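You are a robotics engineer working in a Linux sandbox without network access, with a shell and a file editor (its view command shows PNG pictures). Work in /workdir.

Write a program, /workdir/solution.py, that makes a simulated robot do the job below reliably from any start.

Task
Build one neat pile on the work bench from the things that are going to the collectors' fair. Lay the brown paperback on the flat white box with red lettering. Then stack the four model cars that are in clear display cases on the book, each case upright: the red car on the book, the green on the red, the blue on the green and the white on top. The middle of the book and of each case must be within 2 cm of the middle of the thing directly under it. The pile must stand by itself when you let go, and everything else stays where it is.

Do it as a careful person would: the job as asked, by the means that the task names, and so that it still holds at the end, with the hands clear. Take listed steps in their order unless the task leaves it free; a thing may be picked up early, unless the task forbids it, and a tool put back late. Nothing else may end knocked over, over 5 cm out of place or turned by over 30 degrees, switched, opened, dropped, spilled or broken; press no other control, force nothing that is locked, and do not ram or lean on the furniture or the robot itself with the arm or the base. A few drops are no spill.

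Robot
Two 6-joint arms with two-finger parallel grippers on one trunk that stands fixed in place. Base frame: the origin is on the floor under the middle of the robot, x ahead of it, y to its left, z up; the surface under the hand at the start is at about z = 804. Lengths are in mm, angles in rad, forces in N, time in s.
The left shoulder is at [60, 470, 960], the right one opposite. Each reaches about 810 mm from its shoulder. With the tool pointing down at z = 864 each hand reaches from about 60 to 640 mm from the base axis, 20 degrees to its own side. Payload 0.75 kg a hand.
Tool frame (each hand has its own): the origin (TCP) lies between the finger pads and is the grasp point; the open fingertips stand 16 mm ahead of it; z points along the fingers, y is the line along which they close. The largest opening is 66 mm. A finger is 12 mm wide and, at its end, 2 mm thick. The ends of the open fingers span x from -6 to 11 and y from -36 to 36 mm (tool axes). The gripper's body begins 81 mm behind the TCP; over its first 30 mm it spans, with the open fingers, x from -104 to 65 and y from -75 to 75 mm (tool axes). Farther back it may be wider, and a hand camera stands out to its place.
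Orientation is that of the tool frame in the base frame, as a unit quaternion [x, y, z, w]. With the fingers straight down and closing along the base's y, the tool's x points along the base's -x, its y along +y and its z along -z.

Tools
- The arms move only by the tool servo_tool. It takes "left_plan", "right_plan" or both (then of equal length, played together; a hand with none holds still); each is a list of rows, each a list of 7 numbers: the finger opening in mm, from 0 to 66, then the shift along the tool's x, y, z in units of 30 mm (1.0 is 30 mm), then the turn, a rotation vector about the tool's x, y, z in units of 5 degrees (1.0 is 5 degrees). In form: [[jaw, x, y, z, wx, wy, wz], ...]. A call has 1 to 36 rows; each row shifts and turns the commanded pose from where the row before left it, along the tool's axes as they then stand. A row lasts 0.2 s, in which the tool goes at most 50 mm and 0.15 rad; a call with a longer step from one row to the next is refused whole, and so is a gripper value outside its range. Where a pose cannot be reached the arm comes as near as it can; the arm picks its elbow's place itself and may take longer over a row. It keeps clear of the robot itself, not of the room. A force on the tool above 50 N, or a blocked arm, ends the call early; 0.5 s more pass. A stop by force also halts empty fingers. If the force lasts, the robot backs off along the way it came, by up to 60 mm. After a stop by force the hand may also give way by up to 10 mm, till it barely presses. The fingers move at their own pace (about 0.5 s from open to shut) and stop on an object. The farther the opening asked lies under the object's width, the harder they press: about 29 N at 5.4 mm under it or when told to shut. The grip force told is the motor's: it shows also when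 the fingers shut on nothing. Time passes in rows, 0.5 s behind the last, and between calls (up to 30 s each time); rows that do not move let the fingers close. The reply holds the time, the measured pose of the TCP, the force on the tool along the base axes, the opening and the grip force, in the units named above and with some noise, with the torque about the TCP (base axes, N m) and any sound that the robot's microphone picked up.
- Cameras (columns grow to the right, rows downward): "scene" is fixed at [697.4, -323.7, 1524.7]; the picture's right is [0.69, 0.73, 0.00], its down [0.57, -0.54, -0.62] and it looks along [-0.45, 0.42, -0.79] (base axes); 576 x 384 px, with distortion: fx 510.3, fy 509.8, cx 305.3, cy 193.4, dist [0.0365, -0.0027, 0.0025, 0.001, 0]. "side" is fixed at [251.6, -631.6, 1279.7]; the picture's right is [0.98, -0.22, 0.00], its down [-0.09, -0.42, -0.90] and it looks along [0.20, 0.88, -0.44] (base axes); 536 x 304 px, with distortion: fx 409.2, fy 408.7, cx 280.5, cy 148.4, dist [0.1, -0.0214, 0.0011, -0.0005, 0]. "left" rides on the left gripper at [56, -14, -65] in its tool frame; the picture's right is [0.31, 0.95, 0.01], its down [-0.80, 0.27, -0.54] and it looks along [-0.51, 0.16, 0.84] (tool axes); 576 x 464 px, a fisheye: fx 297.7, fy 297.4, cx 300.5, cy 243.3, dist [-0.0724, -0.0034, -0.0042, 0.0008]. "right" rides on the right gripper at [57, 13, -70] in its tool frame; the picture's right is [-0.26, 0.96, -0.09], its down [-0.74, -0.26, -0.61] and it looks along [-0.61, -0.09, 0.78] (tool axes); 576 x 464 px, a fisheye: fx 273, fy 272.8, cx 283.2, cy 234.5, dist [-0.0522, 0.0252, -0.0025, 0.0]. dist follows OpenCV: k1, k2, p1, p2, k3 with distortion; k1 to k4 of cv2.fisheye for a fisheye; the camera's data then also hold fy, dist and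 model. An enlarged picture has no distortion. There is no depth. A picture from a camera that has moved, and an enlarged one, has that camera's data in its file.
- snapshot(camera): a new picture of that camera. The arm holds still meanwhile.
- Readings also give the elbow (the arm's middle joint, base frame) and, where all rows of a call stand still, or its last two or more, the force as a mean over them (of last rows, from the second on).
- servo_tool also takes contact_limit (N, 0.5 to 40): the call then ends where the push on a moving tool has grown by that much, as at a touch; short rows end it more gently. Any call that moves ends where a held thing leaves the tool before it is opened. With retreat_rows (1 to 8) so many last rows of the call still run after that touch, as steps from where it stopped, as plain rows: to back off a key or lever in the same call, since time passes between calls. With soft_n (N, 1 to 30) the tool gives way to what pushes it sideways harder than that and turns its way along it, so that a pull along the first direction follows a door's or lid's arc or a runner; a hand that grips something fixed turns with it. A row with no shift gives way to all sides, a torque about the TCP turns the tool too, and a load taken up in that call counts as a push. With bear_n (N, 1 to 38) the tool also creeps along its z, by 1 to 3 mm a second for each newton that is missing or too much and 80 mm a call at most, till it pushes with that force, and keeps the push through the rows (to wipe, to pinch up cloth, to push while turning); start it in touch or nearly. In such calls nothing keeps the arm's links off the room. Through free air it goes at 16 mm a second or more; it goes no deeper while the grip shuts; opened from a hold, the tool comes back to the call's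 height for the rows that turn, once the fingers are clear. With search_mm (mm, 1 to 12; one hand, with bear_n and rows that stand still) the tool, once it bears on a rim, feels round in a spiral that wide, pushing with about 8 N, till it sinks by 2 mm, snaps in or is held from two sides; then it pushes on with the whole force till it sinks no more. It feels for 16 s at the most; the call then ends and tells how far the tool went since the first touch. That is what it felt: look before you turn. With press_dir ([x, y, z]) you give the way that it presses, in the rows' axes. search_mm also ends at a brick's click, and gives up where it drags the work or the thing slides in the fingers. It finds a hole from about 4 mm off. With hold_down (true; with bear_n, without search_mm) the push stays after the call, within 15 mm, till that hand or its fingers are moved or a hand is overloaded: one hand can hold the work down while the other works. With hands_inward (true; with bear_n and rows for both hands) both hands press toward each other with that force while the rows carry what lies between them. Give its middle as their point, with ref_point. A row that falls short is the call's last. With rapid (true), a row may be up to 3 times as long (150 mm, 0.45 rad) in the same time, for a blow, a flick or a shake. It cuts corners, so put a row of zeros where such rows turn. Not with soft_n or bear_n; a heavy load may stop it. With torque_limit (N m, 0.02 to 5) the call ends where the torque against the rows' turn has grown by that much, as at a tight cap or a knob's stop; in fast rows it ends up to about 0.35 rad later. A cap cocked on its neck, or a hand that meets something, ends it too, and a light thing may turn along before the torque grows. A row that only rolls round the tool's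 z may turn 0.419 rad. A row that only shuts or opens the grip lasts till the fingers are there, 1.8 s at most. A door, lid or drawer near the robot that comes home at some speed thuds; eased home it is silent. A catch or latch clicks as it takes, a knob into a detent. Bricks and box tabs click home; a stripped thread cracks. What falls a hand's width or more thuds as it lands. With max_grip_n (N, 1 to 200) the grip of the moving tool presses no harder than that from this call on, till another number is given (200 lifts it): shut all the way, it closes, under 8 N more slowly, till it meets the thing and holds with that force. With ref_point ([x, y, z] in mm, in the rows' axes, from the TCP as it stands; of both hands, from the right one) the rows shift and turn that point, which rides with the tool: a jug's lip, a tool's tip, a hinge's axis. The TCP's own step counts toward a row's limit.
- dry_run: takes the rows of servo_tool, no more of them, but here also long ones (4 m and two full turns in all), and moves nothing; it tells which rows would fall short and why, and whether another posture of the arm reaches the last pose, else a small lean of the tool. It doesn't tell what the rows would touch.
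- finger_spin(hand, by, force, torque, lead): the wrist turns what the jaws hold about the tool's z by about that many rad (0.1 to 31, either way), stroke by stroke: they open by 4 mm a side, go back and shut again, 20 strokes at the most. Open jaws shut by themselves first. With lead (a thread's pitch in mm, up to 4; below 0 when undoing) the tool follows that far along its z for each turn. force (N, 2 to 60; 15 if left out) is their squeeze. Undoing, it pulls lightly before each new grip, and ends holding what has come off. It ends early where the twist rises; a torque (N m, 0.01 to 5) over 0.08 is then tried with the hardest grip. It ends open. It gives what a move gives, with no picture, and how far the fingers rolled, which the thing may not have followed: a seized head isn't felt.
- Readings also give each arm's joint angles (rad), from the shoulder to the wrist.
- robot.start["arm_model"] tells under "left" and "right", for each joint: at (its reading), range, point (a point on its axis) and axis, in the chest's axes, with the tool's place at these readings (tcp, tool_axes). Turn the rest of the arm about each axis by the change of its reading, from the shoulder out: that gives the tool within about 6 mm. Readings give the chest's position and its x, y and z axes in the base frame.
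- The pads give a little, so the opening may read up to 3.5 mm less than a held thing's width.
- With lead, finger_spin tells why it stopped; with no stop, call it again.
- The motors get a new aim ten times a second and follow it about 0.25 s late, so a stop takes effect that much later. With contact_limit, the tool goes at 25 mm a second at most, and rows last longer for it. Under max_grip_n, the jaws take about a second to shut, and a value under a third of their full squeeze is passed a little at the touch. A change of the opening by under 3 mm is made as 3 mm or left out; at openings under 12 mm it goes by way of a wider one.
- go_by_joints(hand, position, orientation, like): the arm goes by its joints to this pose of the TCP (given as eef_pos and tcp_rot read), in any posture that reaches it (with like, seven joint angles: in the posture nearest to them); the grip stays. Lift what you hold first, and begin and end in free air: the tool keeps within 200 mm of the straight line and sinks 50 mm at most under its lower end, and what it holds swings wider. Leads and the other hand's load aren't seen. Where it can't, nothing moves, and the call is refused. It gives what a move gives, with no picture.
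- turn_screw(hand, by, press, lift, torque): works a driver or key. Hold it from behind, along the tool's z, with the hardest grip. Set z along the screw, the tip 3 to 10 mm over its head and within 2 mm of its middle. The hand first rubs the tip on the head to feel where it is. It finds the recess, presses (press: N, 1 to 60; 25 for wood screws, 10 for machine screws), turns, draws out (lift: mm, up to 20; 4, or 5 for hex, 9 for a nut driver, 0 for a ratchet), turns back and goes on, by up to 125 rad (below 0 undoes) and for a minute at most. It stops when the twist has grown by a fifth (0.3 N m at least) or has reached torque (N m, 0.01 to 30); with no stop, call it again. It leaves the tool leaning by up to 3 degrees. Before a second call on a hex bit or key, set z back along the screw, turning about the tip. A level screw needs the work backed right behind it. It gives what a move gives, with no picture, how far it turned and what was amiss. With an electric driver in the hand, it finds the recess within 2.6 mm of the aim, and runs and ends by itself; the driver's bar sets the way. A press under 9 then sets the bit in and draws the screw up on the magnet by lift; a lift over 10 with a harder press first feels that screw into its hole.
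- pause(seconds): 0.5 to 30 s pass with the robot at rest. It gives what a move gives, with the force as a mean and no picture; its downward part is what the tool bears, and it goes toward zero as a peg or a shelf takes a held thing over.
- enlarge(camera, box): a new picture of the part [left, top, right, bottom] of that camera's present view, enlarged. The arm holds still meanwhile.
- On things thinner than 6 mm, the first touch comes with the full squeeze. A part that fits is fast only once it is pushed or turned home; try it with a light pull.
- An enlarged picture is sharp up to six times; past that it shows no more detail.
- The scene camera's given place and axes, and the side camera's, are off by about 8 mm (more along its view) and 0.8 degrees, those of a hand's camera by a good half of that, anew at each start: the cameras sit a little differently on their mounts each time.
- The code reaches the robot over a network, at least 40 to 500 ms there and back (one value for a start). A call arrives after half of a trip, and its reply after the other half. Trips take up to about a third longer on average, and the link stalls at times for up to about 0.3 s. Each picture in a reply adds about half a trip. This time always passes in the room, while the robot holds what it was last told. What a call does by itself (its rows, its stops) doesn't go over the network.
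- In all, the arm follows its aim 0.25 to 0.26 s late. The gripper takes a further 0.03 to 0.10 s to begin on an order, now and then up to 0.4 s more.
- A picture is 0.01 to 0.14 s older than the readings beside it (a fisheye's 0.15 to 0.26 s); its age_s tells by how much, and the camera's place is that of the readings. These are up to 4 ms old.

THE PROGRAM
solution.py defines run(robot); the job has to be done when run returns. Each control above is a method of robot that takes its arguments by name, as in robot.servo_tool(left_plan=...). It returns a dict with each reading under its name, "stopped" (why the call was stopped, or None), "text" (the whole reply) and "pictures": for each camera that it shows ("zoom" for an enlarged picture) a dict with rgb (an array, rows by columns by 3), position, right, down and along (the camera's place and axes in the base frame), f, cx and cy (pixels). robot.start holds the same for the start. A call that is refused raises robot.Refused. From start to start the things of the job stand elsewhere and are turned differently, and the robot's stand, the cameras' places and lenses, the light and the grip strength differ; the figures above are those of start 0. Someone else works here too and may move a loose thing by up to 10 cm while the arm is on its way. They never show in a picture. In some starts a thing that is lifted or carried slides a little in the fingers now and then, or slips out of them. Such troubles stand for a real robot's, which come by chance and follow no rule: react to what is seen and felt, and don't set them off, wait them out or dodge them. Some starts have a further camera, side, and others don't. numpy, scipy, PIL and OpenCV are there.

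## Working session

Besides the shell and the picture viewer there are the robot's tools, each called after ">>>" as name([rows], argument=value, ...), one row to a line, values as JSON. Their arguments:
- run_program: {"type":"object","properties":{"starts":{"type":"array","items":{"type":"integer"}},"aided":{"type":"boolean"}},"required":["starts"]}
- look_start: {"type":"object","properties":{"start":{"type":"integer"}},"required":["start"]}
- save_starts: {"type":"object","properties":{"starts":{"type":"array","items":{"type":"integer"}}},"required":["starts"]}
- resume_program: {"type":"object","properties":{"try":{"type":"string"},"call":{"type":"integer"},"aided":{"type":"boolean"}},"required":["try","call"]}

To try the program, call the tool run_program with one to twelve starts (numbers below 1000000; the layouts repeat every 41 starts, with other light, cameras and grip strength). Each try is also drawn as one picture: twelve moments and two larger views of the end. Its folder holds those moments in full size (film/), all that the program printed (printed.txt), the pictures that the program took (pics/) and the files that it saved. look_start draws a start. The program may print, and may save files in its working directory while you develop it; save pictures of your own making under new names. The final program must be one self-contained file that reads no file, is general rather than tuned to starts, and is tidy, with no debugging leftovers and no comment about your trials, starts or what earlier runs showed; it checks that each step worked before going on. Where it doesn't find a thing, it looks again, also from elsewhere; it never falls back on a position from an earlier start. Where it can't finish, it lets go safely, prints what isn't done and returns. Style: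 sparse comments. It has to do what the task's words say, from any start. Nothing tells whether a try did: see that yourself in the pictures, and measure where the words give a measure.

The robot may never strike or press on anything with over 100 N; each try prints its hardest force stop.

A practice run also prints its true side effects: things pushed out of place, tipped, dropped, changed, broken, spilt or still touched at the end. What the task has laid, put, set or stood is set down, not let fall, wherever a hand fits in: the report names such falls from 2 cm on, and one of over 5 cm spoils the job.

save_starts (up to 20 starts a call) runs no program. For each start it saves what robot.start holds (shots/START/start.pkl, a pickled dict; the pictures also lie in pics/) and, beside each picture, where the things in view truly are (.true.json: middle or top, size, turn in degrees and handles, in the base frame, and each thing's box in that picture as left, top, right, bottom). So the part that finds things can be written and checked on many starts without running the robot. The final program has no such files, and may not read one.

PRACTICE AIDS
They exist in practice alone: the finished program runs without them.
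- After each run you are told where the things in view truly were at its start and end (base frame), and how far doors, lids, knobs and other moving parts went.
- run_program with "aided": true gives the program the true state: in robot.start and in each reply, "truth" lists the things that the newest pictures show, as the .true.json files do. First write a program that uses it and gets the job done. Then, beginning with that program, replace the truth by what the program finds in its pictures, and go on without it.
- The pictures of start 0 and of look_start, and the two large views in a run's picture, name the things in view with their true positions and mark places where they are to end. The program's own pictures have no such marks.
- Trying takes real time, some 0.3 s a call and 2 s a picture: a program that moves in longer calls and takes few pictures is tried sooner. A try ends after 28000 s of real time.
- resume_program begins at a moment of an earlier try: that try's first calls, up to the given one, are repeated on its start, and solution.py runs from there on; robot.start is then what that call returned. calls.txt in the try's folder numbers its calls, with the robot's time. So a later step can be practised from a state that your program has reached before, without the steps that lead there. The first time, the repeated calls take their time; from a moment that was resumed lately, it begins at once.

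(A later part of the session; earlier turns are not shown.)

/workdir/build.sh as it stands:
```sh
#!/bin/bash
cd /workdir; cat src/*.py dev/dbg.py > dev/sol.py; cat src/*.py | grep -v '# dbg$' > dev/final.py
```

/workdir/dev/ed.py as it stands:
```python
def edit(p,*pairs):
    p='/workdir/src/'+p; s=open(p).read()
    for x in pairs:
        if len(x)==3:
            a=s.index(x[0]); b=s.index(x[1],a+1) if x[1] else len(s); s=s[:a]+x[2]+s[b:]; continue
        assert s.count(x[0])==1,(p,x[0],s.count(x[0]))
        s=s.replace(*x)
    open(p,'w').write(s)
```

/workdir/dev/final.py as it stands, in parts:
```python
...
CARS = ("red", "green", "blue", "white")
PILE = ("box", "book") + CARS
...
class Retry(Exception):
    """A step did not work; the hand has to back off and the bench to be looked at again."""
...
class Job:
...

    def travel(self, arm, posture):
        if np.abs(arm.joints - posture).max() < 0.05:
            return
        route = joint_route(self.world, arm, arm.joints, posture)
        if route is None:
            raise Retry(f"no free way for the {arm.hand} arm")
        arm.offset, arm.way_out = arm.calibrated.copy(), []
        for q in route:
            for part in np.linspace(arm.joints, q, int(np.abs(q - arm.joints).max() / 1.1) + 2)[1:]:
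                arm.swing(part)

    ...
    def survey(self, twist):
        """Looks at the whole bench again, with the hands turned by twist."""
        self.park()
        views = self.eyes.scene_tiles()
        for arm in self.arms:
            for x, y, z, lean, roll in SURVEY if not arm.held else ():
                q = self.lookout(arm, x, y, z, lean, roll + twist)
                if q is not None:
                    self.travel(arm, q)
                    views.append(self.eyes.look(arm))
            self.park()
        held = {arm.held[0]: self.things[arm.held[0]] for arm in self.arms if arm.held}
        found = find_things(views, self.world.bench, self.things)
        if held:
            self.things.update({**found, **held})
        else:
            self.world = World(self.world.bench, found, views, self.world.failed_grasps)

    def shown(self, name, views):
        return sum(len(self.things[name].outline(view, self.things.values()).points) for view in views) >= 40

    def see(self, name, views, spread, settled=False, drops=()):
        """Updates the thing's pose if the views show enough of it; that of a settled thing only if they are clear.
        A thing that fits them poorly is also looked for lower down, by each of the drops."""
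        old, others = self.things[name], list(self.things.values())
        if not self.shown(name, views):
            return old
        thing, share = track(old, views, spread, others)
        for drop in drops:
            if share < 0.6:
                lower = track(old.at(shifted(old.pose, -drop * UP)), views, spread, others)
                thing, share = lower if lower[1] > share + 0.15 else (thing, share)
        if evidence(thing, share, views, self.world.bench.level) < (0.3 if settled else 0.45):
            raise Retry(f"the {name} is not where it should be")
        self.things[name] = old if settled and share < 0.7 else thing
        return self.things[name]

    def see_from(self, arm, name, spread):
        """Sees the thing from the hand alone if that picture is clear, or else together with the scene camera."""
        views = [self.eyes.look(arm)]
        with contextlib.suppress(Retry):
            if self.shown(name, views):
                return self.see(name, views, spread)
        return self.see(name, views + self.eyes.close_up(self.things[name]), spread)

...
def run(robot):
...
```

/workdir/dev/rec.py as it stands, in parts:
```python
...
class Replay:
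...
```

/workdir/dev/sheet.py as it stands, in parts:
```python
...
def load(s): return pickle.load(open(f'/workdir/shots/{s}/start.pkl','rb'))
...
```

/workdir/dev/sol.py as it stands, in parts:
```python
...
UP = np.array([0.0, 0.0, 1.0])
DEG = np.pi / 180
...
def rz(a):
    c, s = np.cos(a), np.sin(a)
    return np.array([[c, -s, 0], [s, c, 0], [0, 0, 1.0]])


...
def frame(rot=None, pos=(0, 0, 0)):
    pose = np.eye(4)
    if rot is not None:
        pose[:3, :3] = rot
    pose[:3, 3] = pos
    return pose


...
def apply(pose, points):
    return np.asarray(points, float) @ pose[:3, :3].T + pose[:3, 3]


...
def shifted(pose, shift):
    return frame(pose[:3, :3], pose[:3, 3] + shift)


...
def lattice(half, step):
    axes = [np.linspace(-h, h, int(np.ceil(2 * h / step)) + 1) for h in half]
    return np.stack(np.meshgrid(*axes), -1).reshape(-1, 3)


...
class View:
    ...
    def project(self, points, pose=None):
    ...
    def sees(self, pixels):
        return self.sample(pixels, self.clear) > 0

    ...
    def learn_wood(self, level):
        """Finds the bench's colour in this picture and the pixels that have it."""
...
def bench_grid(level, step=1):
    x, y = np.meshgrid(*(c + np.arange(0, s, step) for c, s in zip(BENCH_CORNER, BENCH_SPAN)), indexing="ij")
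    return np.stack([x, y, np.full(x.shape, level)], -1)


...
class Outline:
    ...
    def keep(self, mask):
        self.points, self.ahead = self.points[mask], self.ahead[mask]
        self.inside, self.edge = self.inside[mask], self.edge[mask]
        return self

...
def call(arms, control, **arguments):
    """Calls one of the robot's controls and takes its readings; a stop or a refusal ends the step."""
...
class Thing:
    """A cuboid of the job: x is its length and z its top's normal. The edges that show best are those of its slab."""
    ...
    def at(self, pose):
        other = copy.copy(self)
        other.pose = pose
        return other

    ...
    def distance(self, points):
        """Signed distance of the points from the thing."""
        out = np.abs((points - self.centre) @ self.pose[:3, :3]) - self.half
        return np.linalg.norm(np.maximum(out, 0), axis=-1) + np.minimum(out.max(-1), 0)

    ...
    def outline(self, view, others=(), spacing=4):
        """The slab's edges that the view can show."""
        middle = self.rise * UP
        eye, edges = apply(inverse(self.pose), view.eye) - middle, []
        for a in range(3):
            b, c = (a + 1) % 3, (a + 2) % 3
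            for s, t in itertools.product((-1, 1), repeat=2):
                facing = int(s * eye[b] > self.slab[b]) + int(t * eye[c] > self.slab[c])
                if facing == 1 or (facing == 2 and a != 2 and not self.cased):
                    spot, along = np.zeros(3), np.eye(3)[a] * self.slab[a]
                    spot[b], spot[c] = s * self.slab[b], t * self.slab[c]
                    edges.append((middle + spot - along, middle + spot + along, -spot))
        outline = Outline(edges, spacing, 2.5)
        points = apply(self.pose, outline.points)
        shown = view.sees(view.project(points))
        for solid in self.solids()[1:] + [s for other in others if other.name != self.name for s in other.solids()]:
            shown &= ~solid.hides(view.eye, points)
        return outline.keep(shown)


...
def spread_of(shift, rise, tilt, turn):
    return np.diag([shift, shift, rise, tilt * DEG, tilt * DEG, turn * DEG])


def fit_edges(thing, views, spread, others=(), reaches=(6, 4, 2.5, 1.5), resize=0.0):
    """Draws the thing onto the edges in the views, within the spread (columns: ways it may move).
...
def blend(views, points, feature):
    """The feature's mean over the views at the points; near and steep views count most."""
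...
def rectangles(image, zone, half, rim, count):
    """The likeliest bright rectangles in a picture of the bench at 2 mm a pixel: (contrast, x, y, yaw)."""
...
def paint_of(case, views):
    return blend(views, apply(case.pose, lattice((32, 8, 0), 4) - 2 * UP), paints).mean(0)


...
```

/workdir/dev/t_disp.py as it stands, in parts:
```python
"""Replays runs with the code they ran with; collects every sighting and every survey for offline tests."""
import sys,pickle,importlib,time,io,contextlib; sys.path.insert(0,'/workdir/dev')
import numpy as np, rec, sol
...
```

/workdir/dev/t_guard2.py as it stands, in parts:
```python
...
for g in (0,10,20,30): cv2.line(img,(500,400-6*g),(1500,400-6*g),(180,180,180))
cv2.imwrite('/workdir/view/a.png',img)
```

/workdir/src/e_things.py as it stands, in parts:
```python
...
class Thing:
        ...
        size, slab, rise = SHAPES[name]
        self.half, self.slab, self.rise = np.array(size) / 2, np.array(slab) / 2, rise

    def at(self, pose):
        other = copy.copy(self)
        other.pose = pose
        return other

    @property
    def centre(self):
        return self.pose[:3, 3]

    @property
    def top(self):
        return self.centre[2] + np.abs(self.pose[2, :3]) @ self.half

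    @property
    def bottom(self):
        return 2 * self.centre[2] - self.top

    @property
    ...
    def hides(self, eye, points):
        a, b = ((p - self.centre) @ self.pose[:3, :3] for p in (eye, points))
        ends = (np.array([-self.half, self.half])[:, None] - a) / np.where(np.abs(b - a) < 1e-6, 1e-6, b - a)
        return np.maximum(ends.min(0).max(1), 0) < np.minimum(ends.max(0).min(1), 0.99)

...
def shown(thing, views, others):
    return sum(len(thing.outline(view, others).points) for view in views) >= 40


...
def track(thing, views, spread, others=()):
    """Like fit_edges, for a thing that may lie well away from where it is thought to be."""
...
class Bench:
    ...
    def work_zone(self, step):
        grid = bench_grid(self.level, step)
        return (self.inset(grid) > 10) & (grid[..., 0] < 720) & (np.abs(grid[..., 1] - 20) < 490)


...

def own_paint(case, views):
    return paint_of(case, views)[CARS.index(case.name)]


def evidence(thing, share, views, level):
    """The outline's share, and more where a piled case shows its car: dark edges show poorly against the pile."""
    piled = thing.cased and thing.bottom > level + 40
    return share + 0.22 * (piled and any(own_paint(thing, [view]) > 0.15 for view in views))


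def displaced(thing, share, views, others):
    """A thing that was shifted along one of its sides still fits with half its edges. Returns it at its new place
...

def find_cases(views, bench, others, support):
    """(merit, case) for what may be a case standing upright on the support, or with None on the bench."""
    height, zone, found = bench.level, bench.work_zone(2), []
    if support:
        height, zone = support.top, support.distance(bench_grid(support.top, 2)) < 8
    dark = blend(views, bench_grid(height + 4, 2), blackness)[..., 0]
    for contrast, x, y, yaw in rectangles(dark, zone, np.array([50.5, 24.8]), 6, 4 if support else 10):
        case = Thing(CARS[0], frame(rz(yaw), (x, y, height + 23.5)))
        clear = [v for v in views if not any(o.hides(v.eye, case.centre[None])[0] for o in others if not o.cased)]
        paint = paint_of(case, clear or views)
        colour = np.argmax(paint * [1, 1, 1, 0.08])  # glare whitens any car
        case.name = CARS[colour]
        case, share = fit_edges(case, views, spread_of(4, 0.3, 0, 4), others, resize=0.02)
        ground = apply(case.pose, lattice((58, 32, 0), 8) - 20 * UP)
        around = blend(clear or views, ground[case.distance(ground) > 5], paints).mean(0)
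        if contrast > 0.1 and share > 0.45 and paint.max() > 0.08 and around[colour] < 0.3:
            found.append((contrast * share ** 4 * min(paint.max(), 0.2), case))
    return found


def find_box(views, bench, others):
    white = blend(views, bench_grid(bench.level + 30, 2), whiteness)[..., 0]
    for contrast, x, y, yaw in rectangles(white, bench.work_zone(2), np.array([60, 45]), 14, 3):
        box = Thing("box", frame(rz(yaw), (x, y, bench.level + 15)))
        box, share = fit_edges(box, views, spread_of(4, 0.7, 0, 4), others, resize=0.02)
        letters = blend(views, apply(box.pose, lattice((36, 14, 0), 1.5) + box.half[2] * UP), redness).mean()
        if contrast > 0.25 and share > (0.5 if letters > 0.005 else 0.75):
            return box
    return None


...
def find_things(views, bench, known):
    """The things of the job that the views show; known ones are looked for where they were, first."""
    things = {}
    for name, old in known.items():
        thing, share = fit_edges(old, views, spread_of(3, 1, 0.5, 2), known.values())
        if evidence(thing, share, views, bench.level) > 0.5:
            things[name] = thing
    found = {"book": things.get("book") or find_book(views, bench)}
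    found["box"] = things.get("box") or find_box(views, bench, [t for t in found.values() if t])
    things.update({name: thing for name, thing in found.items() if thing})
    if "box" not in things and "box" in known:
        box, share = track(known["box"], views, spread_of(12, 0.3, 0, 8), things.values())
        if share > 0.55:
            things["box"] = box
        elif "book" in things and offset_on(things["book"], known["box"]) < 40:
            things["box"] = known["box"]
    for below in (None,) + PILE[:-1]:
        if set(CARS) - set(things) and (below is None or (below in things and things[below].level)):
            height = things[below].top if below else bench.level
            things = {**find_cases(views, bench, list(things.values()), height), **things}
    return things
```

```bash
cd /workdir && cat > /tmp/e.py <<'E'
import sys; sys.path.insert(0,'/workdir/dev')
from ed import edit
edit('e_things.py',
('''            things[name] = thing
    found = {"book"''','''            things[name] = displaced(thing, share, views, known.values()) or thing
    found = {"book"'''),
('    for below in (None,) + PILE[:-1]:','    return things',
'''    sure, candidates = dict(things), []
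    for below in (None,) + PILE[:-1] if set(CARS) - set(sure) else ():
        if below is None or (below in things and things[below].level):
            candidates += [(merit, case) for merit, case in find_cases(views, bench, things.values(), things.get(below))
                           if case.name != below]
            things = {**{case.name: case for _, case in sorted(candidates, key=lambda pair: pair[0])}, **sure}
'''),
('if contrast > 0.1 and share > 0.45 and paint','if contrast > 0.1 and share > (0.45 if support else 0.58) and paint'),
)
edit('i_job.py',
('    def shown(self, name, views):','    def see(self',''),
('''        if not self.shown(name, views):
            return old
''','''        if not shown(old, views, others):
            return old
'''),
('''            if self.shown(name, views):''','''            if shown(self.things[name], views, self.things.values()):'''),
('''        if evidence(thing, share, views, self.world.bench.level) < (0.3 if settled else 0.45):
''','''        elsewhere = displaced(thing, share, views, others)
        if elsewhere:
            self.things[name] = elsewhere
            if name not in self.in_hand:
                raise Retry(f"the {name} has moved")
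            return elsewhere
        if evidence(thing, share, views, self.world.bench.level) < (0.3 if settled else 0.45):
'''),
('''    def travel(self''','''    @property
    def in_hand(self):
        return {arm.held[0]: self.things[arm.held[0]] for arm in self.arms if arm.held}

    def travel(self'''),
('''        held = {arm.held[0]: self.things[arm.held[0]] for arm in self.arms if arm.held}
        found = find_things(views, self.world.bench, self.things)
        if held:
            self.things.update({**found, **held})
''','''        found = find_things(views, self.world.bench, self.things)
        if self.in_hand:
            self.things.update({**found, **self.in_hand})
'''),
)
E
python /tmp/e.py && ./build.sh && awk 'length>120 {print FNR": "length": "$0}' dev/final.py; cat > dev/t_surv.py <<'E'
"""Replays runs with the code they ran with and compares every survey's findings with the present code's."""
import sys,pickle,importlib,time,io,contextlib; sys.path.insert(0,'/workdir/dev')
import numpy as np, rec, sol
for a in sys.argv[1:]:
    old=importlib.import_module('sol'+a.split('_')[0]); r=rec.Replay('/workdir/runs/'+a.replace('_','_start')); n=[0,0,0]
    old.dbg_see=lambda *a:None; orig=old.__dict__.setdefault('_ft',old.find_things)
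    def hook(views,bench,known):
        t=time.time(); A=orig(views,bench,known); n[1]+=time.time()-t; t=time.time(); B=sol.find_things(views,bench,known); n[2]+=time.time()-t; n[0]+=1
        for k in sol.PILE:
            if (k in A)!=(k in B) or (k in A and np.linalg.norm(A[k].centre-B[k].centre)>2): print(a,r.n,k,*[X[k].centre.round() if k in X else None for X in (A,B)],file=sys.stderr)
        return A
    old.find_things=hook
    try:
        with contextlib.redirect_stdout(io.StringIO()): old.run(r)
    except rec.End as e: print(a,e)
    print(a,'surveys',n[0],'%.0fs %.0fs'%(n[1],n[2]),flush=True)
E
cd dev; export OMP_NUM_THREADS=1; (timeout 570 python t_surv.py 042_1289 032_57 030_79 038_134 032_83 > /tmp/d1.txt 2>&1 & timeout 570 python t_surv.py 042_623 030_48 029_38 032_51 030_43 028_75 > /tmp/d2.txt 2>&1; wait); cat /tmp/d1.txt /tmp/d2.txt
```

```text
042_1289 95 red [539. 163. 841.] None
042_1289 95 green [648. 229. 811.] None
042_1289 400 red [702. 356. 810.] None
042_1289 surveys 8 30s 34s
032_57 surveys 7 13s 21s
030_79 surveys 2 5s 12s
038_134 surveys 2 4s 7s
032_83 surveys 2 3s 7s
042_623 surveys 3 5s 11s
030_48 surveys 5 11s 17s
029_38 140 red [504. 128. 831.] [521. 131. 831.]
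029_38 243 red [500. 128. 831.] [524. 131. 831.]
029_38 surveys 4 10s 26s
032_51 surveys 2 3s 9s
```

```bash
cd /workdir/dev; export OMP_NUM_THREADS=1; cat > t_keep.py <<'E'
"""Saves the surveys of a replayed run: run call..."""
import sys,pickle,importlib,io,contextlib; sys.path.insert(0,'/workdir/dev')
import numpy as np, rec
a=sys.argv[1]; want=list(map(int,sys.argv[2:]))
old=importlib.import_module('sol'+a.split('_')[0]); r=rec.Replay('/workdir/runs/'+a.replace('_','_start')); old.dbg_see=lambda *a:None; orig=old.find_things
def hook(views,bench,known):
    if r.n in want:
        for v in views: v.features={}
        pickle.dump((views,bench,known),open('/tmp/S%s_%d.pk'%(a,r.n),'wb'))
        if r.n==max(want): sys.exit()
    return orig(views,bench,known)
old.find_things=hook
with contextlib.redirect_stdout(io.StringIO()): old.run(r)
E
python t_keep.py 042_1289 95 400; cat > /tmp/t.py <<'E'
import sys,pickle; sys.path.insert(0,'/workdir/dev')
from sol import *
np.set_printoptions(precision=2)
views,bench,known=pickle.load(open('/tmp/S042_1289_400.pk','rb'))
others=[known[k] for k in ('box','book','blue','white')]; support=known['book']
height,zone=support.top,support.distance(bench_grid(support.top,2))<8
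dark=blend(views,bench_grid(height+4,2),blackness)[...,0]
for contrast,x,y,yaw in rectangles(dark,zone,np.array([50.5,24.8]),6,4):
    case=Thing('red',frame(rz(yaw),(x,y,height+23.5))); c,share=fit_edges(case,views,spread_of(4,.3,0,4),others,resize=.02)
    print(contrast,x,y,yaw/DEG,share,paint_of(case,views))
t,share=fit_edges(known['red'],views,spread_of(3,1,.5,2),known.values()); print('known',share); d=displaced(t,share,views,known.values()); print(d and d.centre)
g=known['red'].at(shifted(known['red'].pose,[-33,40,0])); print('true',fit_edges(g,views,spread_of(3,1,.5,2),others)[1])
cv2.imwrite('/workdir/view/a.png',cv2.resize(np.hstack([blend(views,bench_grid(height+4,2),lambda v:v.rgb)[10:150,210:350,::-1],np.repeat(255*dark[10:150,210:350,None],3,2)]),None,fx=3,fy=3))
views,bench,known=pickle.load(open('/tmp/S042_1289_95.pk','rb'))
print([(v.camera[0],len(known['red'].outline(v,known.values()).points),round(float(fit_edges(known['red'],[v],spread_of(1,1,.5,1),known.values())[1]),2)) for v in views])
E
python /tmp/t.py
```

```text
0.112169676 352.0 12.0 36.0 0.22661870503597123 [0. 0. 0. 0.]
0.10552366 360.0 48.0 119.99999999999999 0.27848101265822783 [0. 0. 0. 0.]
0.102420315 326.0 98.0 132.0 0.4508670520231214 [0.3 0.  0.  0. ]
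0.099456675 378.0 -14.0 52.0 0.200339558573854 [0.  0.1 0.  0. ]
known 0.3458823529411765
None
true 0.5411985018726592
[('s', 0, 0.0), ('s', 0, 0.0), ('s', 10, 0.0), ('s', 0, 0.0), ('r', 0, 0.0), ('r', 54, 0.0), ('r', 57, 0.0), ('r', 0, 0.0)][ WARN:0@4.803] global loadsave.cpp:1063 imwrite_ Unsupported depth image for selected encoder is fallbacked to CV_8U.
```

View /workdir/view/a.png

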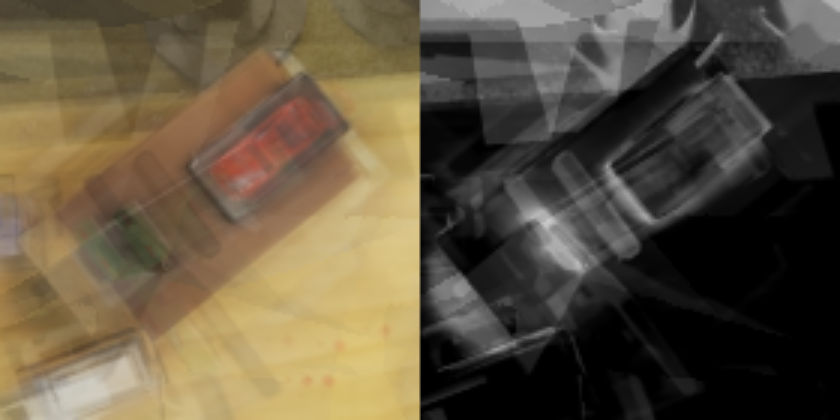

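```bash
cd /workdir; python - <<'E'
import glob,re
for f in sorted(glob.glob('runs/*/log.txt')):
    r=re.findall(r'(\d+)_start(\d+)',f)
    if not r or int(r[0][0])<18: continue
    prev=''
    for l in open(f):
        if 'RETRY' in l: prev=l.strip()[:70]
        if ' survey ' in l:
            d={n:[float(x) for x in v.split()] for n,v in re.findall(r'(\w+) \[([-\d. ]+)\]',l)}
            up=[n for n in ('red','green','blue','white') if n in d and 'box' in d and d[n][2]>d['box'][2]+45 and abs(d[n][0]-d['box'][0])<60 and abs(d[n][1]-d['box'][1])<60]
            if up: print('_'.join(r[0]),l.split()[0],up,len(d),prev)
E
```

```text
021_13 [402 ['red', 'green', 'blue'] 6 [343 577s] RETRY the white is not where it should be
022_17 [402 ['red', 'green', 'blue'] 6 [342 611s] RETRY the white is not where it should be
022_17 [471 ['red', 'green', 'blue'] 6 [411 728s] RETRY the white is not where it should be
022_24 [267 ['red', 'green', 'blue'] 6 [207 381s] RETRY a move was stopped: stopped in row 6 (right hand): th
023_18 [240 ['red'] 6 [183 242s] RETRY no way to move the green
023_18 [296 ['red'] 6 [240 308s] RETRY no way to move the green
023_18 [352 ['red'] 6 [296 372s] RETRY no way to move the green
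023_20 [187 ['red'] 6 [126 211s] RETRY the green is not where it should be
023_6 [268 ['red', 'green'] 6 [208 270s] RETRY a move was stopped: stopped in row 11 (left hand): th
025_25 [297 ['red', 'green'] 6 [236 338s] RETRY the blue is not where it should be
025_29 [283 ['red', 'green'] 6 [224 294s] RETRY the blue is not where it should be
027_57 [577 ['red'] 6 [560 765s] RETRY the red cannot be set down as it sits in the fingers
027_57 [603 ['red'] 6 [582 808s] RETRY the red cannot be set down as it sits in the fingers
027_57 [715 ['red', 'green'] 6 [656 918s] RETRY no way to move the blue
028_30 [251 ['red'] 6 [192 252s] RETRY the green is not where it should be
028_39 [327 ['red', 'green'] 6 [267 373s] RETRY a move was stopped: stopped in row 11 (right hand): t
028_75 [461 ['red', 'green'] 6 [401 491s] RETRY a move was stopped: stopped in row 11 (right hand): t
028_75 [528 ['red', 'green'] 6 [469 565s] RETRY the blue has moved
029_38 [423 ['red', 'green'] 6 [362 562s] RETRY the blue is not where it should be
029_45 [343 ['red'] 6 [283 516s] RETRY the green is not where it should be
030_42 [271 ['red'] 6 [262 350s] RETRY the book is not where it should be
```

```bash
cd /workdir/dev; export OMP_NUM_THREADS=1; (for a in "023_20 187" "023_6 268" "025_25 297" "028_39 327" "029_45 343"; do timeout 200 python t_keep.py $a; done & for a in "025_29 283" "028_30 251" "028_75 461" "029_38 423" "023_18 240"; do timeout 200 python t_keep.py $a; done; wait) 2>&1 | tail -5; ls /tmp/S0*.pk | tr '\n' ' '
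cat > t_piled.py <<'E'
"""Finds the piled cases of recorded surveys anew."""
import sys,pickle,glob; sys.path.insert(0,'/workdir/dev')
from sol import *
for f in sorted(glob.glob('/tmp/S0*.pk'))[int(sys.argv[1])::2]:
    views,bench,known=pickle.load(open(f,'rb'))
    if len(views)<10: continue
    for v in views: v.learn_wood(bench.level)
    known={n:Thing(n,t.pose) for n,t in known.items()}
    up=[n for n in CARS if known[n].bottom>bench.level+40 and np.linalg.norm((known[n].centre-known['box'].centre)[:2])<30]
    found=find_things(views,bench,{n:t for n,t in known.items() if n not in up})
    print(f[6:-3],[(n,round(float(fit_edges(known[n],views,spread_of(3,1,.5,2),known.values())[1]),2),(found[n].centre-known[n].centre).round().astype(int).tolist() if n in found else None) for n in up],flush=True)
E
python t_piled.py 0 & python t_piled.py 1; wait
```

```text
/tmp/S023_18_240.pk /tmp/S023_20_187.pk /tmp/S023_6_268.pk /tmp/S025_25_297.pk /tmp/S025_29_283.pk /tmp/S028_30_251.pk /tmp/S028_39_327.pk /tmp/S028_75_461.pk /tmp/S029_38_423.pk /tmp/S029_45_343.pk /tmp/S042_1289_400.pk /tmp/S042_1289_95.pk 023_18_240 [('red', 0.59, None)]
023_20_187 [('red', 0.7, [-2, -1, 0])]
023_6_268 [('red', 0.79, None), ('green', 0.82, [-32, -37, -70])]
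025_25_297 [('red', 0.7, None), ('green', 0.81, None)]
025_29_283 [('red', 0.68, None), ('green', 0.83, None)]
028_30_251 [('red', 0.81, [1, -2, 3])]
028_39_327 [('red', 0.8, None), ('green', 0.86, None)]
028_75_461 [('red', 0.72, None), ('green', 0.86, None)]
029_38_423 [('red', 0.57, None), ('green', 0.6, None)]
029_45_343 [('red', 0.88, [1, 1, -1])]
042_1289_400 [('red', 0.35, [-31, 42, 0]), ('green', 0.25, None)]
```

```bash
cd /workdir && cat > /tmp/e.py <<'E'
import sys; sys.path.insert(0,'/workdir/dev')
from ed import edit
edit('e_things.py',
('def find_cases(views','def find_box(views',
'''def cases_on_bench(views, bench, others):
    """(merit, case) for each dark base with a car on it."""
    dark, found = blend(views, bench_grid(bench.level + 4, 2), blackness)[..., 0], []
    for contrast, x, y, yaw in rectangles(dark, bench.work_zone(2), np.array([50.5, 24.8]), 6, 10):
        case = Thing(CARS[0], frame(rz(yaw), (x, y, bench.level + 23.5)))
        clear = [v for v in views if not any(o.hides(v.eye, case.centre[None])[0] for o in others if not o.cased)]
        paint = paint_of(case, clear or views)
        colour = colour_of(paint)
        case.name = CARS[colour]
        case, share = fit_edges(case, views, spread_of(4, 0.3, 0, 4), others, resize=0.02)
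        ground = apply(case.pose, lattice((58, 32, 0), 8) - 20 * UP)
        around = blend(clear or views, ground[case.distance(ground) > 5], paints).mean(0)
        if contrast > 0.1 and share > 0.58 and paint.max() > 0.08 and around[colour] < 0.3:
            found.append((share + min(contrast, 0.2) + min(paint.max(), 0.2), case))
    return found


def cases_on(support, name, views, others):
    """The same for one case on a thing of the pile, against which its car shows better than its base."""
    grid, found = bench_grid(support.top + 21, 2), []
    paint = blend(views, grid, paints)[..., CARS.index(name)]
    for contrast, x, y, yaw in rectangles(paint, support.distance(grid - 21 * UP) < 4, np.array([40, 16]), 16, 2):
        if contrast > 0.05:
            case = Thing(name, frame(rz(yaw), (x, y, support.top + 23.5)))
            case, share = track(case, views, spread_of(5, 1, 0, 6), others)
            mean = paint_of(case, views)
            if share > 0.45 and CARS[colour_of(mean)] == name:
                found.append((share + 0.35 + min(mean.max(), 0.2), case))
    return found


'''),
('''def own_paint(case''','''def colour_of(paint):
    """Glare whitens any car, so one is white only if it shows hardly any colour."""
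    return np.argmax(paint * [1, 1, 1, 0.08])


def own_paint(case'''),
('    sure, candidates = dict(things), []','    return things',
'''    missing = [name for name in CARS if name not in things]
    candidates = cases_on_bench(views, bench, list(things.values())) if missing else []
    for below in PILE:
        if below in things and things[below].level:
            for name in set(missing) - {below}:
                candidates += cases_on(things[below], name, views, list(things.values()))
        candidates.sort(key=lambda pair: pair[0])
        things.update({case.name: case for _, case in candidates if case.name in missing})
'''),
)
edit('e_things.py',
('''        if below in things and things[below].level:
            for name in set(missing) - {below}:
''','''        sure = {case.name for merit, case in candidates if merit > 1.15}
        if below in things and things[below].level:
            for name in set(missing) - sure - {below}:
'''))
E
python /tmp/e.py && ./build.sh; cd dev; export OMP_NUM_THREADS=1; cat >> t_piled.py <<'E'
    n=up[-1]; found=find_things(views,bench,{k:t for k,t in known.items() if k!=n}); print('   top only',(found[n].centre-known[n].centre).round() if n in found else None,flush=True)
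E
python t_piled.py 0 > /tmp/d1.txt & python t_piled.py 1 > /tmp/d2.txt; wait; cat /tmp/d1.txt /tmp/d2.txt
```

```text
023_18_240 [('red', 0.59, [0, 0, -1])]
   top only [ 0. -0. -1.]
023_6_268 [('red', 0.79, None), ('green', 0.82, [-37, -38, -70])]
   top only [ 0. -0.  0.]
025_29_283 [('red', 0.68, None), ('green', 0.83, None)]
   top only [-0. -1.  1.]
028_39_327 [('red', 0.8, None), ('green', 0.86, [35, -5, -69])]
   top only [ 0. -0. -0.]
029_38_423 [('red', 0.57, [32, 1, -24]), ('green', 0.6, [-3, -1, -48])]
   top only [-1. -0. -1.]
042_1289_400 [('red', 0.35, [-33, 40, -1]), ('green', 0.25, None)]
   top only None
023_20_187 [('red', 0.7, [0, 0, -1])]
   top only [-0. -0. -1.]
025_25_297 [('red', 0.7, None), ('green', 0.81, None)]
   top only [-0.  0. -0.]
028_30_251 [('red', 0.81, [1, -1, 3])]
   top only [ 1. -1.  3.]
028_75_461 [('red', 0.72, None), ('green', 0.86, [-6, 1, -69])]
   top only [ -6.   1. -69.]
029_45_343 [('red', 0.88, [-23, -7, -21])]
   top only [-23.  -7. -21.]
```

```bash
cd /workdir && cat > /tmp/e.py <<'E'
import sys; sys.path.insert(0,'/workdir/dev')
from ed import edit
edit('e_things.py',
('''            mean = paint_of(case, views)
            if share > 0.45 and CARS[colour_of(mean)] == name:
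''','''            mean, room = paint_of(case, views), min(other.distance(case.surface).min() for other in others)
            if share > 0.45 and CARS[colour_of(mean)] == name and room > -7:
'''),
('    missing = [name for name in CARS if name not in things]','    return things',
'''    missing = set(CARS) - set(things)
    candidates = cases_on_bench(views, bench, list(things.values())) if missing else []
    doubtful = missing - {case.name for merit, case in candidates if merit > 1.1}
    for below in PILE:
        for name in doubtful - {below} if below in things and things[below].level else ():
            candidates += cases_on(things[below], name, views, [t for t in things.values() if t.name != name])
        candidates.sort(key=lambda pair: pair[0])
        things.update({case.name: case for _, case in candidates if case.name in missing})
'''))
E
python /tmp/e.py && ./build.sh; cd dev; export OMP_NUM_THREADS=1; python t_piled.py 0 > /tmp/d1.txt & python t_piled.py 1 > /tmp/d2.txt; wait; cat /tmp/d1.txt /tmp/d2.txt | paste - -
cat > t_all2.py <<'E'
import sys,pickle; sys.path.insert(0,'/workdir/dev')
from sol import *
for s in sys.argv[1:]:
    views,bench=pickle.load(open('/workdir/cache/V%s.pk'%s,'rb')); m=pickle.load(open('/workdir/cache/M%s.pk'%s,'rb'))
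    things=find_things(views,bench,{}); ref={CARS[colour_of(p)]:c for c,_,sh,p,a in sorted(m['cases'],key=lambda r:r[2]) if sh>.72 and p.max()>.1 and a.max()<.3}; ref.update({t.name:t for t in m['others']})
    bad=[n for n in PILE if n not in things or n not in ref or np.linalg.norm(things[n].centre-ref[n].centre)>1]
    if bad: print(s,bad,flush=True)
E
(timeout 400 python t_all2.py $(awk 'NR%2' /tmp/all.txt) & timeout 400 python t_all2.py $(awk 'NR%2==0' /tmp/all.txt); echo rc $?; wait)
```

```text
023_18_240 [('red', 0.59, [0, 0, -1])]	   top only [ 0. -0. -1.]
023_6_268 [('red', 0.79, None), ('green', 0.82, None)]	   top only [ 0. -0.  0.]
025_29_283 [('red', 0.68, None), ('green', 0.83, None)]	   top only [-0. -1.  1.]
028_39_327 [('red', 0.8, None), ('green', 0.86, None)]	   top only [ 0. -0. -0.]
029_38_423 [('red', 0.57, None), ('green', 0.6, [-3, -2, -48])]	   top only [-1. -0. -1.]
042_1289_400 [('red', 0.35, [-33, 40, -1]), ('green', 0.25, None)]	   top only None
023_20_187 [('red', 0.7, [0, 0, -1])]	   top only [-0. -0. -1.]
025_25_297 [('red', 0.7, None), ('green', 0.81, None)]	   top only [-0.  0. -0.]
028_30_251 [('red', 0.81, [1, -1, 3])]	   top only [ 1. -1.  3.]
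028_75_461 [('red', 0.72, None), ('green', 0.86, [-3, 0, -47])]	   top only [-0.  0.  0.]
029_45_343 [('red', 0.88, [0, 1, -1])]	   top only [-0.  1. -1.]
rc 0
```

```bash
cd /workdir && cat > /tmp/e.py <<'E'
import sys; sys.path.insert(0,'/workdir/dev')
from ed import edit
edit('e_things.py',
('''        shown = view.sees(view.project(points))''','''        visible = view.sees(view.project(points))'''),
('''            shown &= ~solid''','''            visible &= ~solid'''),
('''outline.keep(shown)''','''outline.keep(visible)'''))
E
python /tmp/e.py && ./build.sh && awk 'length>120 {print FNR": "length": "$0}' dev/final.py; cp dev/final.py solution.py; cp dev/sol.py dev/sol043.py; python -c "import solution"; grep -n "self.shown\|find_cases" solution.py
```

```text
(no output)
```

>>> run_program(starts=[1289,2052,2140,2270,2313,2406])

```text
start 1289: the program ran to its end; ended at 566 s after 329 calls; force stops 0; side effects: none; picture: runs/043_start1289/film.png
truly, at the start (base frame, mm): paperback middle [454.0, 313.0, 856.0], turned -85.0 degrees; document box middle [342.0, 54.0, 808.0], turned 129.0 degrees; cased model car middle [517.0, 207.0, 816.0], turned 18.0 degrees; cased model car middle [637.0, 104.0, 816.0], turned 18.0 degrees; cased model car middle [369.0, -119.0, 816.0], turned -86.0 degrees; cased model car middle [474.0, -25.0, 816.0], turned -69.0 degrees; parts box middle [454.0, 312.0, 819.0], turned -85.0 degrees; dull fastback body shell middle [580.0, 328.0, 801.0], turned -47.0 degrees; dull van body shell middle [631.0, 218.0, 807.0], turned -86.0 degrees; rebuilt sedan middle [526.0, 430.0, 804.0], turned -86.0 degrees
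truly, at the end (base frame, mm): paperback middle [341.0, 56.0, 834.0], turned -109.0 degrees; document box middle [342.0, 54.0, 808.0], turned 129.0 degrees; cased model car middle [344.0, 53.0, 868.0], turned -49.0 degrees; cased model car middle [343.0, 55.0, 915.0], turned -49.0 degrees; cased model car middle [343.0, 57.0, 962.0], turned -48.0 degrees; cased model car middle [344.0, 56.0, 1009.0], turned -49.0 degrees; parts box middle [454.0, 312.0, 819.0], turned -85.0 degrees; rebuilt sedan middle [526.0, 430.0, 804.0], turned -86.0 degrees
truly, parts that move: rear wheels turns from 0 (shut) to 360 (open) degrees: -0 at the start, -0 to -0 on the way, -0 at the end; front wheels turns from 0 (shut) to 360 (open) degrees: -0 at the start, -0 to -0 on the way, -0 at the end; rear wheels turns from 0 (shut) to 360 (open) degrees: -0 at the start, -0 to -0 on the way, -0 at the end; rear wheels turns from 0 (shut) to 360 (open) degrees: -0 at the start, -0 to -0 on the way, -0 at the end; front wheels turns from 0 (shut) to 360 (open) degrees: -0 at the start, -0 to -0 on the way, -0 at the end; front wheels turns from 0 (shut) to 360 (open) degrees: -0 at the start, -0 to -0 on the way, -0 at the end; sealer switch turns from -12 (shut) to 12 (open) degrees: -12 at the start, -12 to -12 on the way, -12 at the end; battery contact spring slides from 0 (shut) to 2 (open) mm: -0 at the start, -0 to -0 on the way, -0 at the end

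start 2052: the program ran to its end; ended at 621 s after 432 calls; force stops 0; side effects: none; picture: runs/043_start2052/film.png
truly, at the start (base frame, mm): paperback middle [397.0, 215.0, 851.0], turned 71.0 degrees; document box middle [280.0, 167.0, 808.0], turned -120.0 degrees; cased model car middle [457.0, 114.0, 816.0], turned 16.0 degrees; cased model car middle [479.0, -10.0, 816.0], turned -6.0 degrees; cased model car middle [291.0, -46.0, 816.0], turned -94.0 degrees; cased model car middle [381.0, -23.0, 816.0], turned -87.0 degrees; flat rechargeable battery middle [515.0, -206.0, 800.0], turned -49.0 degrees; paint jar cap middle [567.0, -84.0, 833.0], turned -88.0 degrees; paint jar middle [567.0, -84.0, 810.0], turned -88.0 degrees; parts box middle [401.0, 325.0, 816.0], turned -89.0 degrees; paint jar cap middle [632.0, -180.0, 833.0], turned -122.0 degrees; flat rechargeable battery middle [562.0, -285.0, 800.0], turned 20.0 degrees; resin window mould middle [506.0, -346.0, 800.0], turned -71.0 degrees; paint jar cap middle [648.0, -68.0, 833.0], turned -97.0 degrees; paint jar middle [632.0, -180.0, 810.0], turned -122.0 degrees; dull fastback body shell middle [521.0, 302.0, 801.0], turned -81.0 degrees
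truly, at the end (base frame, mm): paperback middle [280.0, 168.0, 834.0], turned 157.0 degrees; document box middle [280.0, 167.0, 808.0], turned -120.0 degrees; cased model car middle [281.0, 167.0, 868.0], turned -31.0 degrees; cased model car middle [281.0, 168.0, 915.0], turned -31.0 degrees; cased model car middle [282.0, 167.0, 962.0], turned -32.0 degrees; cased model car middle [282.0, 166.0, 1009.0], turned 147.0 degrees; parts box middle [401.0, 325.0, 816.0], turned -89.0 degrees; rear wheels middle [465.0, 498.0, 810.0], turned to -0.0 degrees (shut 0.0, open 360.0); rebuilt sedan middle [475.0, 477.0, 804.0], turned -65.0 degrees; front wheels middle [485.0, 455.0, 810.0], turned to -0.0 degrees (shut 0.0, open 360.0); resin window mould middle [506.0, -346.0, 800.0], turned -71.0 degrees; resin window mould middle [551.0, -502.0, 800.0], turned -54.0 degrees; dull fastback body shell middle [521.0, 302.0, 801.0], turned -81.0 degrees; unsealed blister card middle [555.0, -644.0, 810.0], turned -179.0 degrees; rear wheels middle [557.0, 616.0, 808.0], turned to -0.0 degrees (shut 0.0, open 360.0); rebuilt coupe middle [572.0, 598.0, 803.0], turned -48.0 degrees
truly, parts that move: rear wheels turns from 0 (shut) to 360 (open) degrees: -0 at the start, -0 to -0 on the way, -0 at the end; front wheels turns from 0 (shut) to 360 (open) degrees: -0 at the start, -0 to -0 on the way, -0 at the end; buffer switch turns from -12 (shut) to 12 (open) degrees: -12 at the start, -12 to -12 on the way, -12 at the end; rear wheels turns from 0 (shut) to 360 (open) degrees: -0 at the start, -0 to -0 on the way, -0 at the end; rear wheels turns from 0 (shut) to 360 (open) degrees: -0 at the start, -0 to -0 on the way, -0 at the end; curing lamp start button slides from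 0 (shut) to 2 (open) mm: -0 at the start, -0 to -0 on the way, -0 at the end; sealer switch turns from -12 (shut) to 12 (open) degrees: -12 at the start, -12 to -12 on the way, -12 at the end; battery contact spring slides from 0 (shut) to 2 (open) mm: -0 at the start, -0 to -0 on the way, -0 at the end

start 2140: the program ran to its end; ended at 473 s after 366 calls; force stops 0; side effects: none; picture: runs/043_start2140/film.png
truly, at the start (base frame, mm): paperback middle [456.0, 143.0, 851.0], turned 88.0 degrees; document box middle [312.0, 100.0, 818.0], turned -37.0 degrees; cased model car middle [464.0, 15.0, 826.0], turned -5.0 degrees; cased model car middle [587.0, 7.0, 826.0], turned -11.0 degrees; cased model car middle [331.0, -131.0, 826.0], turned -84.0 degrees; cased model car middle [524.0, -257.0, 826.0], turned -77.0 degrees; parts box middle [459.0, 234.0, 830.0], turned -92.0 degrees; paint jar cap middle [592.0, -203.0, 843.0], turned -82.0 degrees; paint jar middle [592.0, -203.0, 820.0], turned -82.0 degrees; dull fastback body shell middle [563.0, 229.0, 811.0], turned -78.0 degrees; paint jar cap middle [641.0, -97.0, 843.0], turned -41.0 degrees; paint jar middle [641.0, -97.0, 820.0], turned -41.0 degrees
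truly, at the end (base frame, mm): paperback middle [310.0, 100.0, 843.0], turned 88.0 degrees; document box middle [312.0, 101.0, 818.0], turned -37.0 degrees; cased model car middle [314.0, 97.0, 878.0], turned -130.0 degrees; cased model car middle [312.0, 97.0, 925.0], turned -130.0 degrees; cased model car middle [311.0, 99.0, 972.0], turned -130.0 degrees; cased model car middle [311.0, 98.0, 1019.0], turned -130.0 degrees; resin window mould middle [525.0, -476.0, 810.0], turned -77.0 degrees; parts box middle [459.0, 234.0, 830.0], turned -92.0 degrees; rear wheels middle [559.0, 528.0, 818.0], turned to -0.0 degrees (shut 0.0, open 360.0); resin window mould middle [553.0, -570.0, 810.0], turned -82.0 degrees; rebuilt coupe middle [580.0, 517.0, 813.0], turned -28.0 degrees
truly, parts that move: rear wheels turns from 0 (shut) to 360 (open) degrees: -0 at the start, -0 to -0 on the way, -0 at the end; front wheels turns from 0 (shut) to 360 (open) degrees: -0 at the start, -0 to -0 on the way, -0 at the end; front wheels turns from 0 (shut) to 360 (open) degrees: -0 at the start, -0 to -0 on the way, -0 at the end; front wheels turns from 0 (shut) to 360 (open) degrees: -0 at the start, -0 to -0 on the way, -0 at the end; press lever turns from 0 (shut) to 85 (open) degrees: -0 at the start, -0 to -0 on the way, -0 at the end; rear wheels turns from 0 (shut) to 360 (open) degrees: -0 at the start, -0 to -0 on the way, -0 at the end; rear wheels turns from 0 (shut) to 360 (open) degrees: -0 at the start, -0 to -0 on the way, -0 at the end; battery contact spring slides from 0 (shut) to 2 (open) mm: -0 at the start, -0 to -0 on the way, -0 at the end
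Looking again: the white is not properly held.

start 2270: the program ran to its end; ended at 409 s after 289 calls; force stops 0; side effects: none; picture: runs/043_start2270/film.png
truly, at the start (base frame, mm): paperback middle [488.0, 97.0, 861.0], turned 11.0 degrees; document box middle [352.0, 41.0, 818.0], turned 81.0 degrees; cased model car middle [560.0, 65.0, 827.0], turned -14.0 degrees; cased model car middle [512.0, -65.0, 827.0], turned 12.0 degrees; cased model car middle [322.0, -236.0, 827.0], turned -87.0 degrees; cased model car middle [584.0, -152.0, 827.0], turned -77.0 degrees; parts box middle [496.0, 186.0, 827.0], turned -95.0 degrees; paint jar cap middle [585.0, -285.0, 843.0], turned -43.0 degrees; front wheels middle [583.0, 266.0, 820.0], turned to -0.0 degrees (shut 0.0, open 360.0); paint jar middle [585.0, -285.0, 820.0], turned -43.0 degrees; rebuilt sedan middle [584.0, 289.0, 814.0], turned -91.0 degrees; dull fastback body shell middle [619.0, 204.0, 812.0], turned -135.0 degrees; rear wheels middle [584.0, 312.0, 820.0], turned to -0.0 degrees (shut 0.0, open 360.0); flat rechargeable battery middle [580.0, -342.0, 810.0], turned -9.0 degrees; flat rechargeable battery middle [547.0, -415.0, 810.0], turned 48.0 degrees; paint jar cap middle [676.0, -237.0, 843.0], turned -41.0 degrees
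truly, at the end (base frame, mm): paperback middle [349.0, 38.0, 844.0], turned 21.0 degrees; document box middle [352.0, 41.0, 818.0], turned 81.0 degrees; cased model car middle [349.0, 37.0, 878.0], turned -97.0 degrees; cased model car middle [349.0, 38.0, 925.0], turned 83.0 degrees; cased model car middle [349.0, 39.0, 972.0], turned -97.0 degrees; cased model car middle [350.0, 36.0, 1019.0], turned -96.0 degrees; flat rechargeable battery middle [547.0, -415.0, 810.0], turned 48.0 degrees; resin window mould middle [553.0, -552.0, 810.0], turned -95.0 degrees; resin window mould middle [547.0, -622.0, 810.0], turned -85.0 degrees
truly, parts that move: front wheels turns from 0 (shut) to 360 (open) degrees: -0 at the start, -0 to -0 on the way, -0 at the end; rear wheels turns from 0 (shut) to 360 (open) degrees: -0 at the start, -0 to -0 on the way, -0 at the end; press lever turns from 0 (shut) to 85 (open) degrees: -0 at the start, -0 to -0 on the way, -0 at the end; press ram slides from 0 (shut) to 52 (open) mm: 0 at the start, 0 to 0 on the way, 0 at the end; rear wheels turns from 0 (shut) to 360 (open) degrees: -0 at the start, -0 to -0 on the way, -0 at the end; front wheels turns from 0 (shut) to 360 (open) degrees: -0 at the start, -0 to -0 on the way, -0 at the end; front wheels turns from 0 (shut) to 360 (open) degrees: -0 at the start, -0 to -0 on the way, -0 at the end; rear wheels turns from 0 (shut) to 360 (open) degrees: -0 at the start, -0 to -0 on the way, -0 at the end

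start 2313: the program ran to its end; ended at 508 s after 407 calls; force stops 0; side effects: none; picture: runs/043_start2313/film.png
truly, at the start (base frame, mm): paperback middle [484.0, 157.0, 855.0], turned 90.0 degrees; document box middle [396.0, 57.0, 809.0], turned -62.0 degrees; cased model car middle [548.0, 79.0, 818.0], turned 17.0 degrees; cased model car middle [494.0, -219.0, 818.0], turned -13.0 degrees; cased model car middle [336.0, -177.0, 818.0], turned -81.0 degrees; cased model car middle [507.0, -328.0, 818.0], turned -103.0 degrees; flat rechargeable battery middle [611.0, -222.0, 801.0], turned -9.0 degrees; parts box middle [470.0, 284.0, 820.0], turned -90.0 degrees; paint jar cap middle [619.0, -112.0, 834.0], turned -73.0 degrees; resin window mould middle [560.0, -438.0, 801.0], turned -116.0 degrees; paint jar middle [619.0, -112.0, 811.0], turned -73.0 degrees; flat rechargeable battery middle [623.0, -357.0, 801.0], turned 14.0 degrees; flat rechargeable battery middle [649.0, -307.0, 801.0], turned 13.0 degrees; paint jar cap middle [707.0, -230.0, 834.0], turned -129.0 degrees; paint jar middle [707.0, -230.0, 811.0], turned -129.0 degrees; paint jar cap middle [710.0, -121.0, 834.0], turned -134.0 degrees
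truly, at the end (base frame, mm): paperback middle [394.0, 60.0, 835.0], turned -70.0 degrees; document box middle [396.0, 57.0, 809.0], turned -62.0 degrees; cased model car middle [396.0, 61.0, 870.0], turned 118.0 degrees; cased model car middle [392.0, 63.0, 917.0], turned 118.0 degrees; cased model car middle [392.0, 66.0, 963.0], turned -61.0 degrees; cased model car middle [393.0, 67.0, 1010.0], turned -61.0 degrees; parts box middle [470.0, 284.0, 820.0], turned -90.0 degrees; resin window mould middle [560.0, -438.0, 801.0], turned -116.0 degrees
truly, parts that move: press lever turns from 0 (shut) to 85 (open) degrees: -0 at the start, -0 to -0 on the way, -0 at the end; front wheels turns from 0 (shut) to 360 (open) degrees: -0 at the start, -0 to -0 on the way, -0 at the end; rear wheels turns from 0 (shut) to 360 (open) degrees: -0 at the start, -0 to -0 on the way, -0 at the end; front wheels turns from 0 (shut) to 360 (open) degrees: -0 at the start, -0 to -0 on the way, -0 at the end; rear wheels turns from 0 (shut) to 360 (open) degrees: -0 at the start, -0 to -0 on the way, -0 at the end; front wheels turns from 0 (shut) to 360 (open) degrees: -0 at the start, -0 to -0 on the way, -0 at the end; rear wheels turns from 0 (shut) to 360 (open) degrees: -0 at the start, -0 to -0 on the way, -0 at the end; buffer switch turns from -12 (shut) to 12 (open) degrees: -12 at the start, -12 to -12 on the way, -12 at the end
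Looking again: the red is not where it should be.

start 2406: the program ran to its end; ended at 553 s after 403 calls; force stops 0; side effects: none; picture: runs/043_start2406/film.png
truly, at the start (base frame, mm): paperback middle [456.0, 155.0, 860.0], turned 90.0 degrees; document box middle [317.0, 196.0, 814.0], turned 84.0 degrees; cased model car middle [529.0, 68.0, 823.0], turned 1.0 degrees; cased model car middle [455.0, -1.0, 823.0], turned -17.0 degrees; cased model car middle [336.0, -59.0, 823.0], turned -77.0 degrees; cased model car middle [373.0, -173.0, 823.0], turned -80.0 degrees; parts box middle [421.0, 262.0, 825.0], turned -90.0 degrees; dull van body shell middle [577.0, 180.0, 813.0], turned -68.0 degrees; paint jar cap middle [547.0, -109.0, 840.0], turned -60.0 degrees; paint jar middle [547.0, -109.0, 816.0], turned -60.0 degrees; dull fastback body shell middle [557.0, 324.0, 808.0], turned -79.0 degrees; front wheels middle [520.0, 434.0, 817.0], turned to -0.0 degrees (shut 0.0, open 360.0); flat rechargeable battery middle [559.0, -274.0, 807.0], turned -32.0 degrees; wheel axle middle [649.0, 273.0, 808.0], turned -37.0 degrees; rebuilt sedan middle [535.0, 452.0, 811.0], turned -132.0 degrees; wheel axle middle [662.0, 267.0, 808.0], turned -37.0 degrees
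truly, at the end (base frame, mm): paperback middle [315.0, 192.0, 840.0], turned 57.0 degrees; document box middle [317.0, 196.0, 814.0], turned 84.0 degrees; cased model car middle [317.0, 195.0, 875.0], turned 84.0 degrees; cased model car middle [316.0, 190.0, 922.0], turned -95.0 degrees; cased model car middle [314.0, 195.0, 969.0], turned -96.0 degrees; cased model car middle [317.0, 196.0, 1016.0], turned -96.0 degrees; resin window mould middle [499.0, -440.0, 806.0], turned -44.0 degrees; parts box middle [418.0, 261.0, 825.0], turned -91.0 degrees; front wheels middle [520.0, 434.0, 817.0], turned to -0.0 degrees (shut 0.0, open 360.0); rebuilt sedan middle [535.0, 452.0, 811.0], turned -132.0 degrees; rear wheels middle [551.0, 469.0, 817.0], turned to -0.0 degrees (shut 0.0, open 360.0); resin window mould middle [542.0, -538.0, 806.0], turned -80.0 degrees; charged rechargeable battery middle [571.0, -405.0, 807.0], turned -50.0 degrees; flat rechargeable battery middle [551.0, -323.0, 807.0], turned -1.0 degrees
truly, parts that move: front wheels turns from 0 (shut) to 360 (open) degrees: -0 at the start, -0 to -0 on the way, -0 at the end; rear wheels turns from 0 (shut) to 360 (open) degrees: -0 at the start, -0 to -0 on the way, -0 at the end; rear wheels turns from 0 (shut) to 360 (open) degrees: -0 at the start, -0 to -0 on the way, -0 at the end; rear wheels turns from 0 (shut) to 360 (open) degrees: -0 at the start, -0 to -0 on the way, -0 at the end; front wheels turns from 0 (shut) to 360 (open) degrees: -0 at the start, -0 to -0 on the way, -0 at the end; front wheels turns from 0 (shut) to 360 (open) degrees: -0 at the start, -0 to -0 on the way, -0 at the end; press lever turns from 0 (shut) to 85 (open) degrees: -0 at the start, -0 to -0 on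 the way, -0 at the end; buffer switch turns from -12 (shut) to 12 (open) degrees: -12 at the start, -12 to -12 on the way, -12 at the end
Looking again: the green is not where it should be.
```

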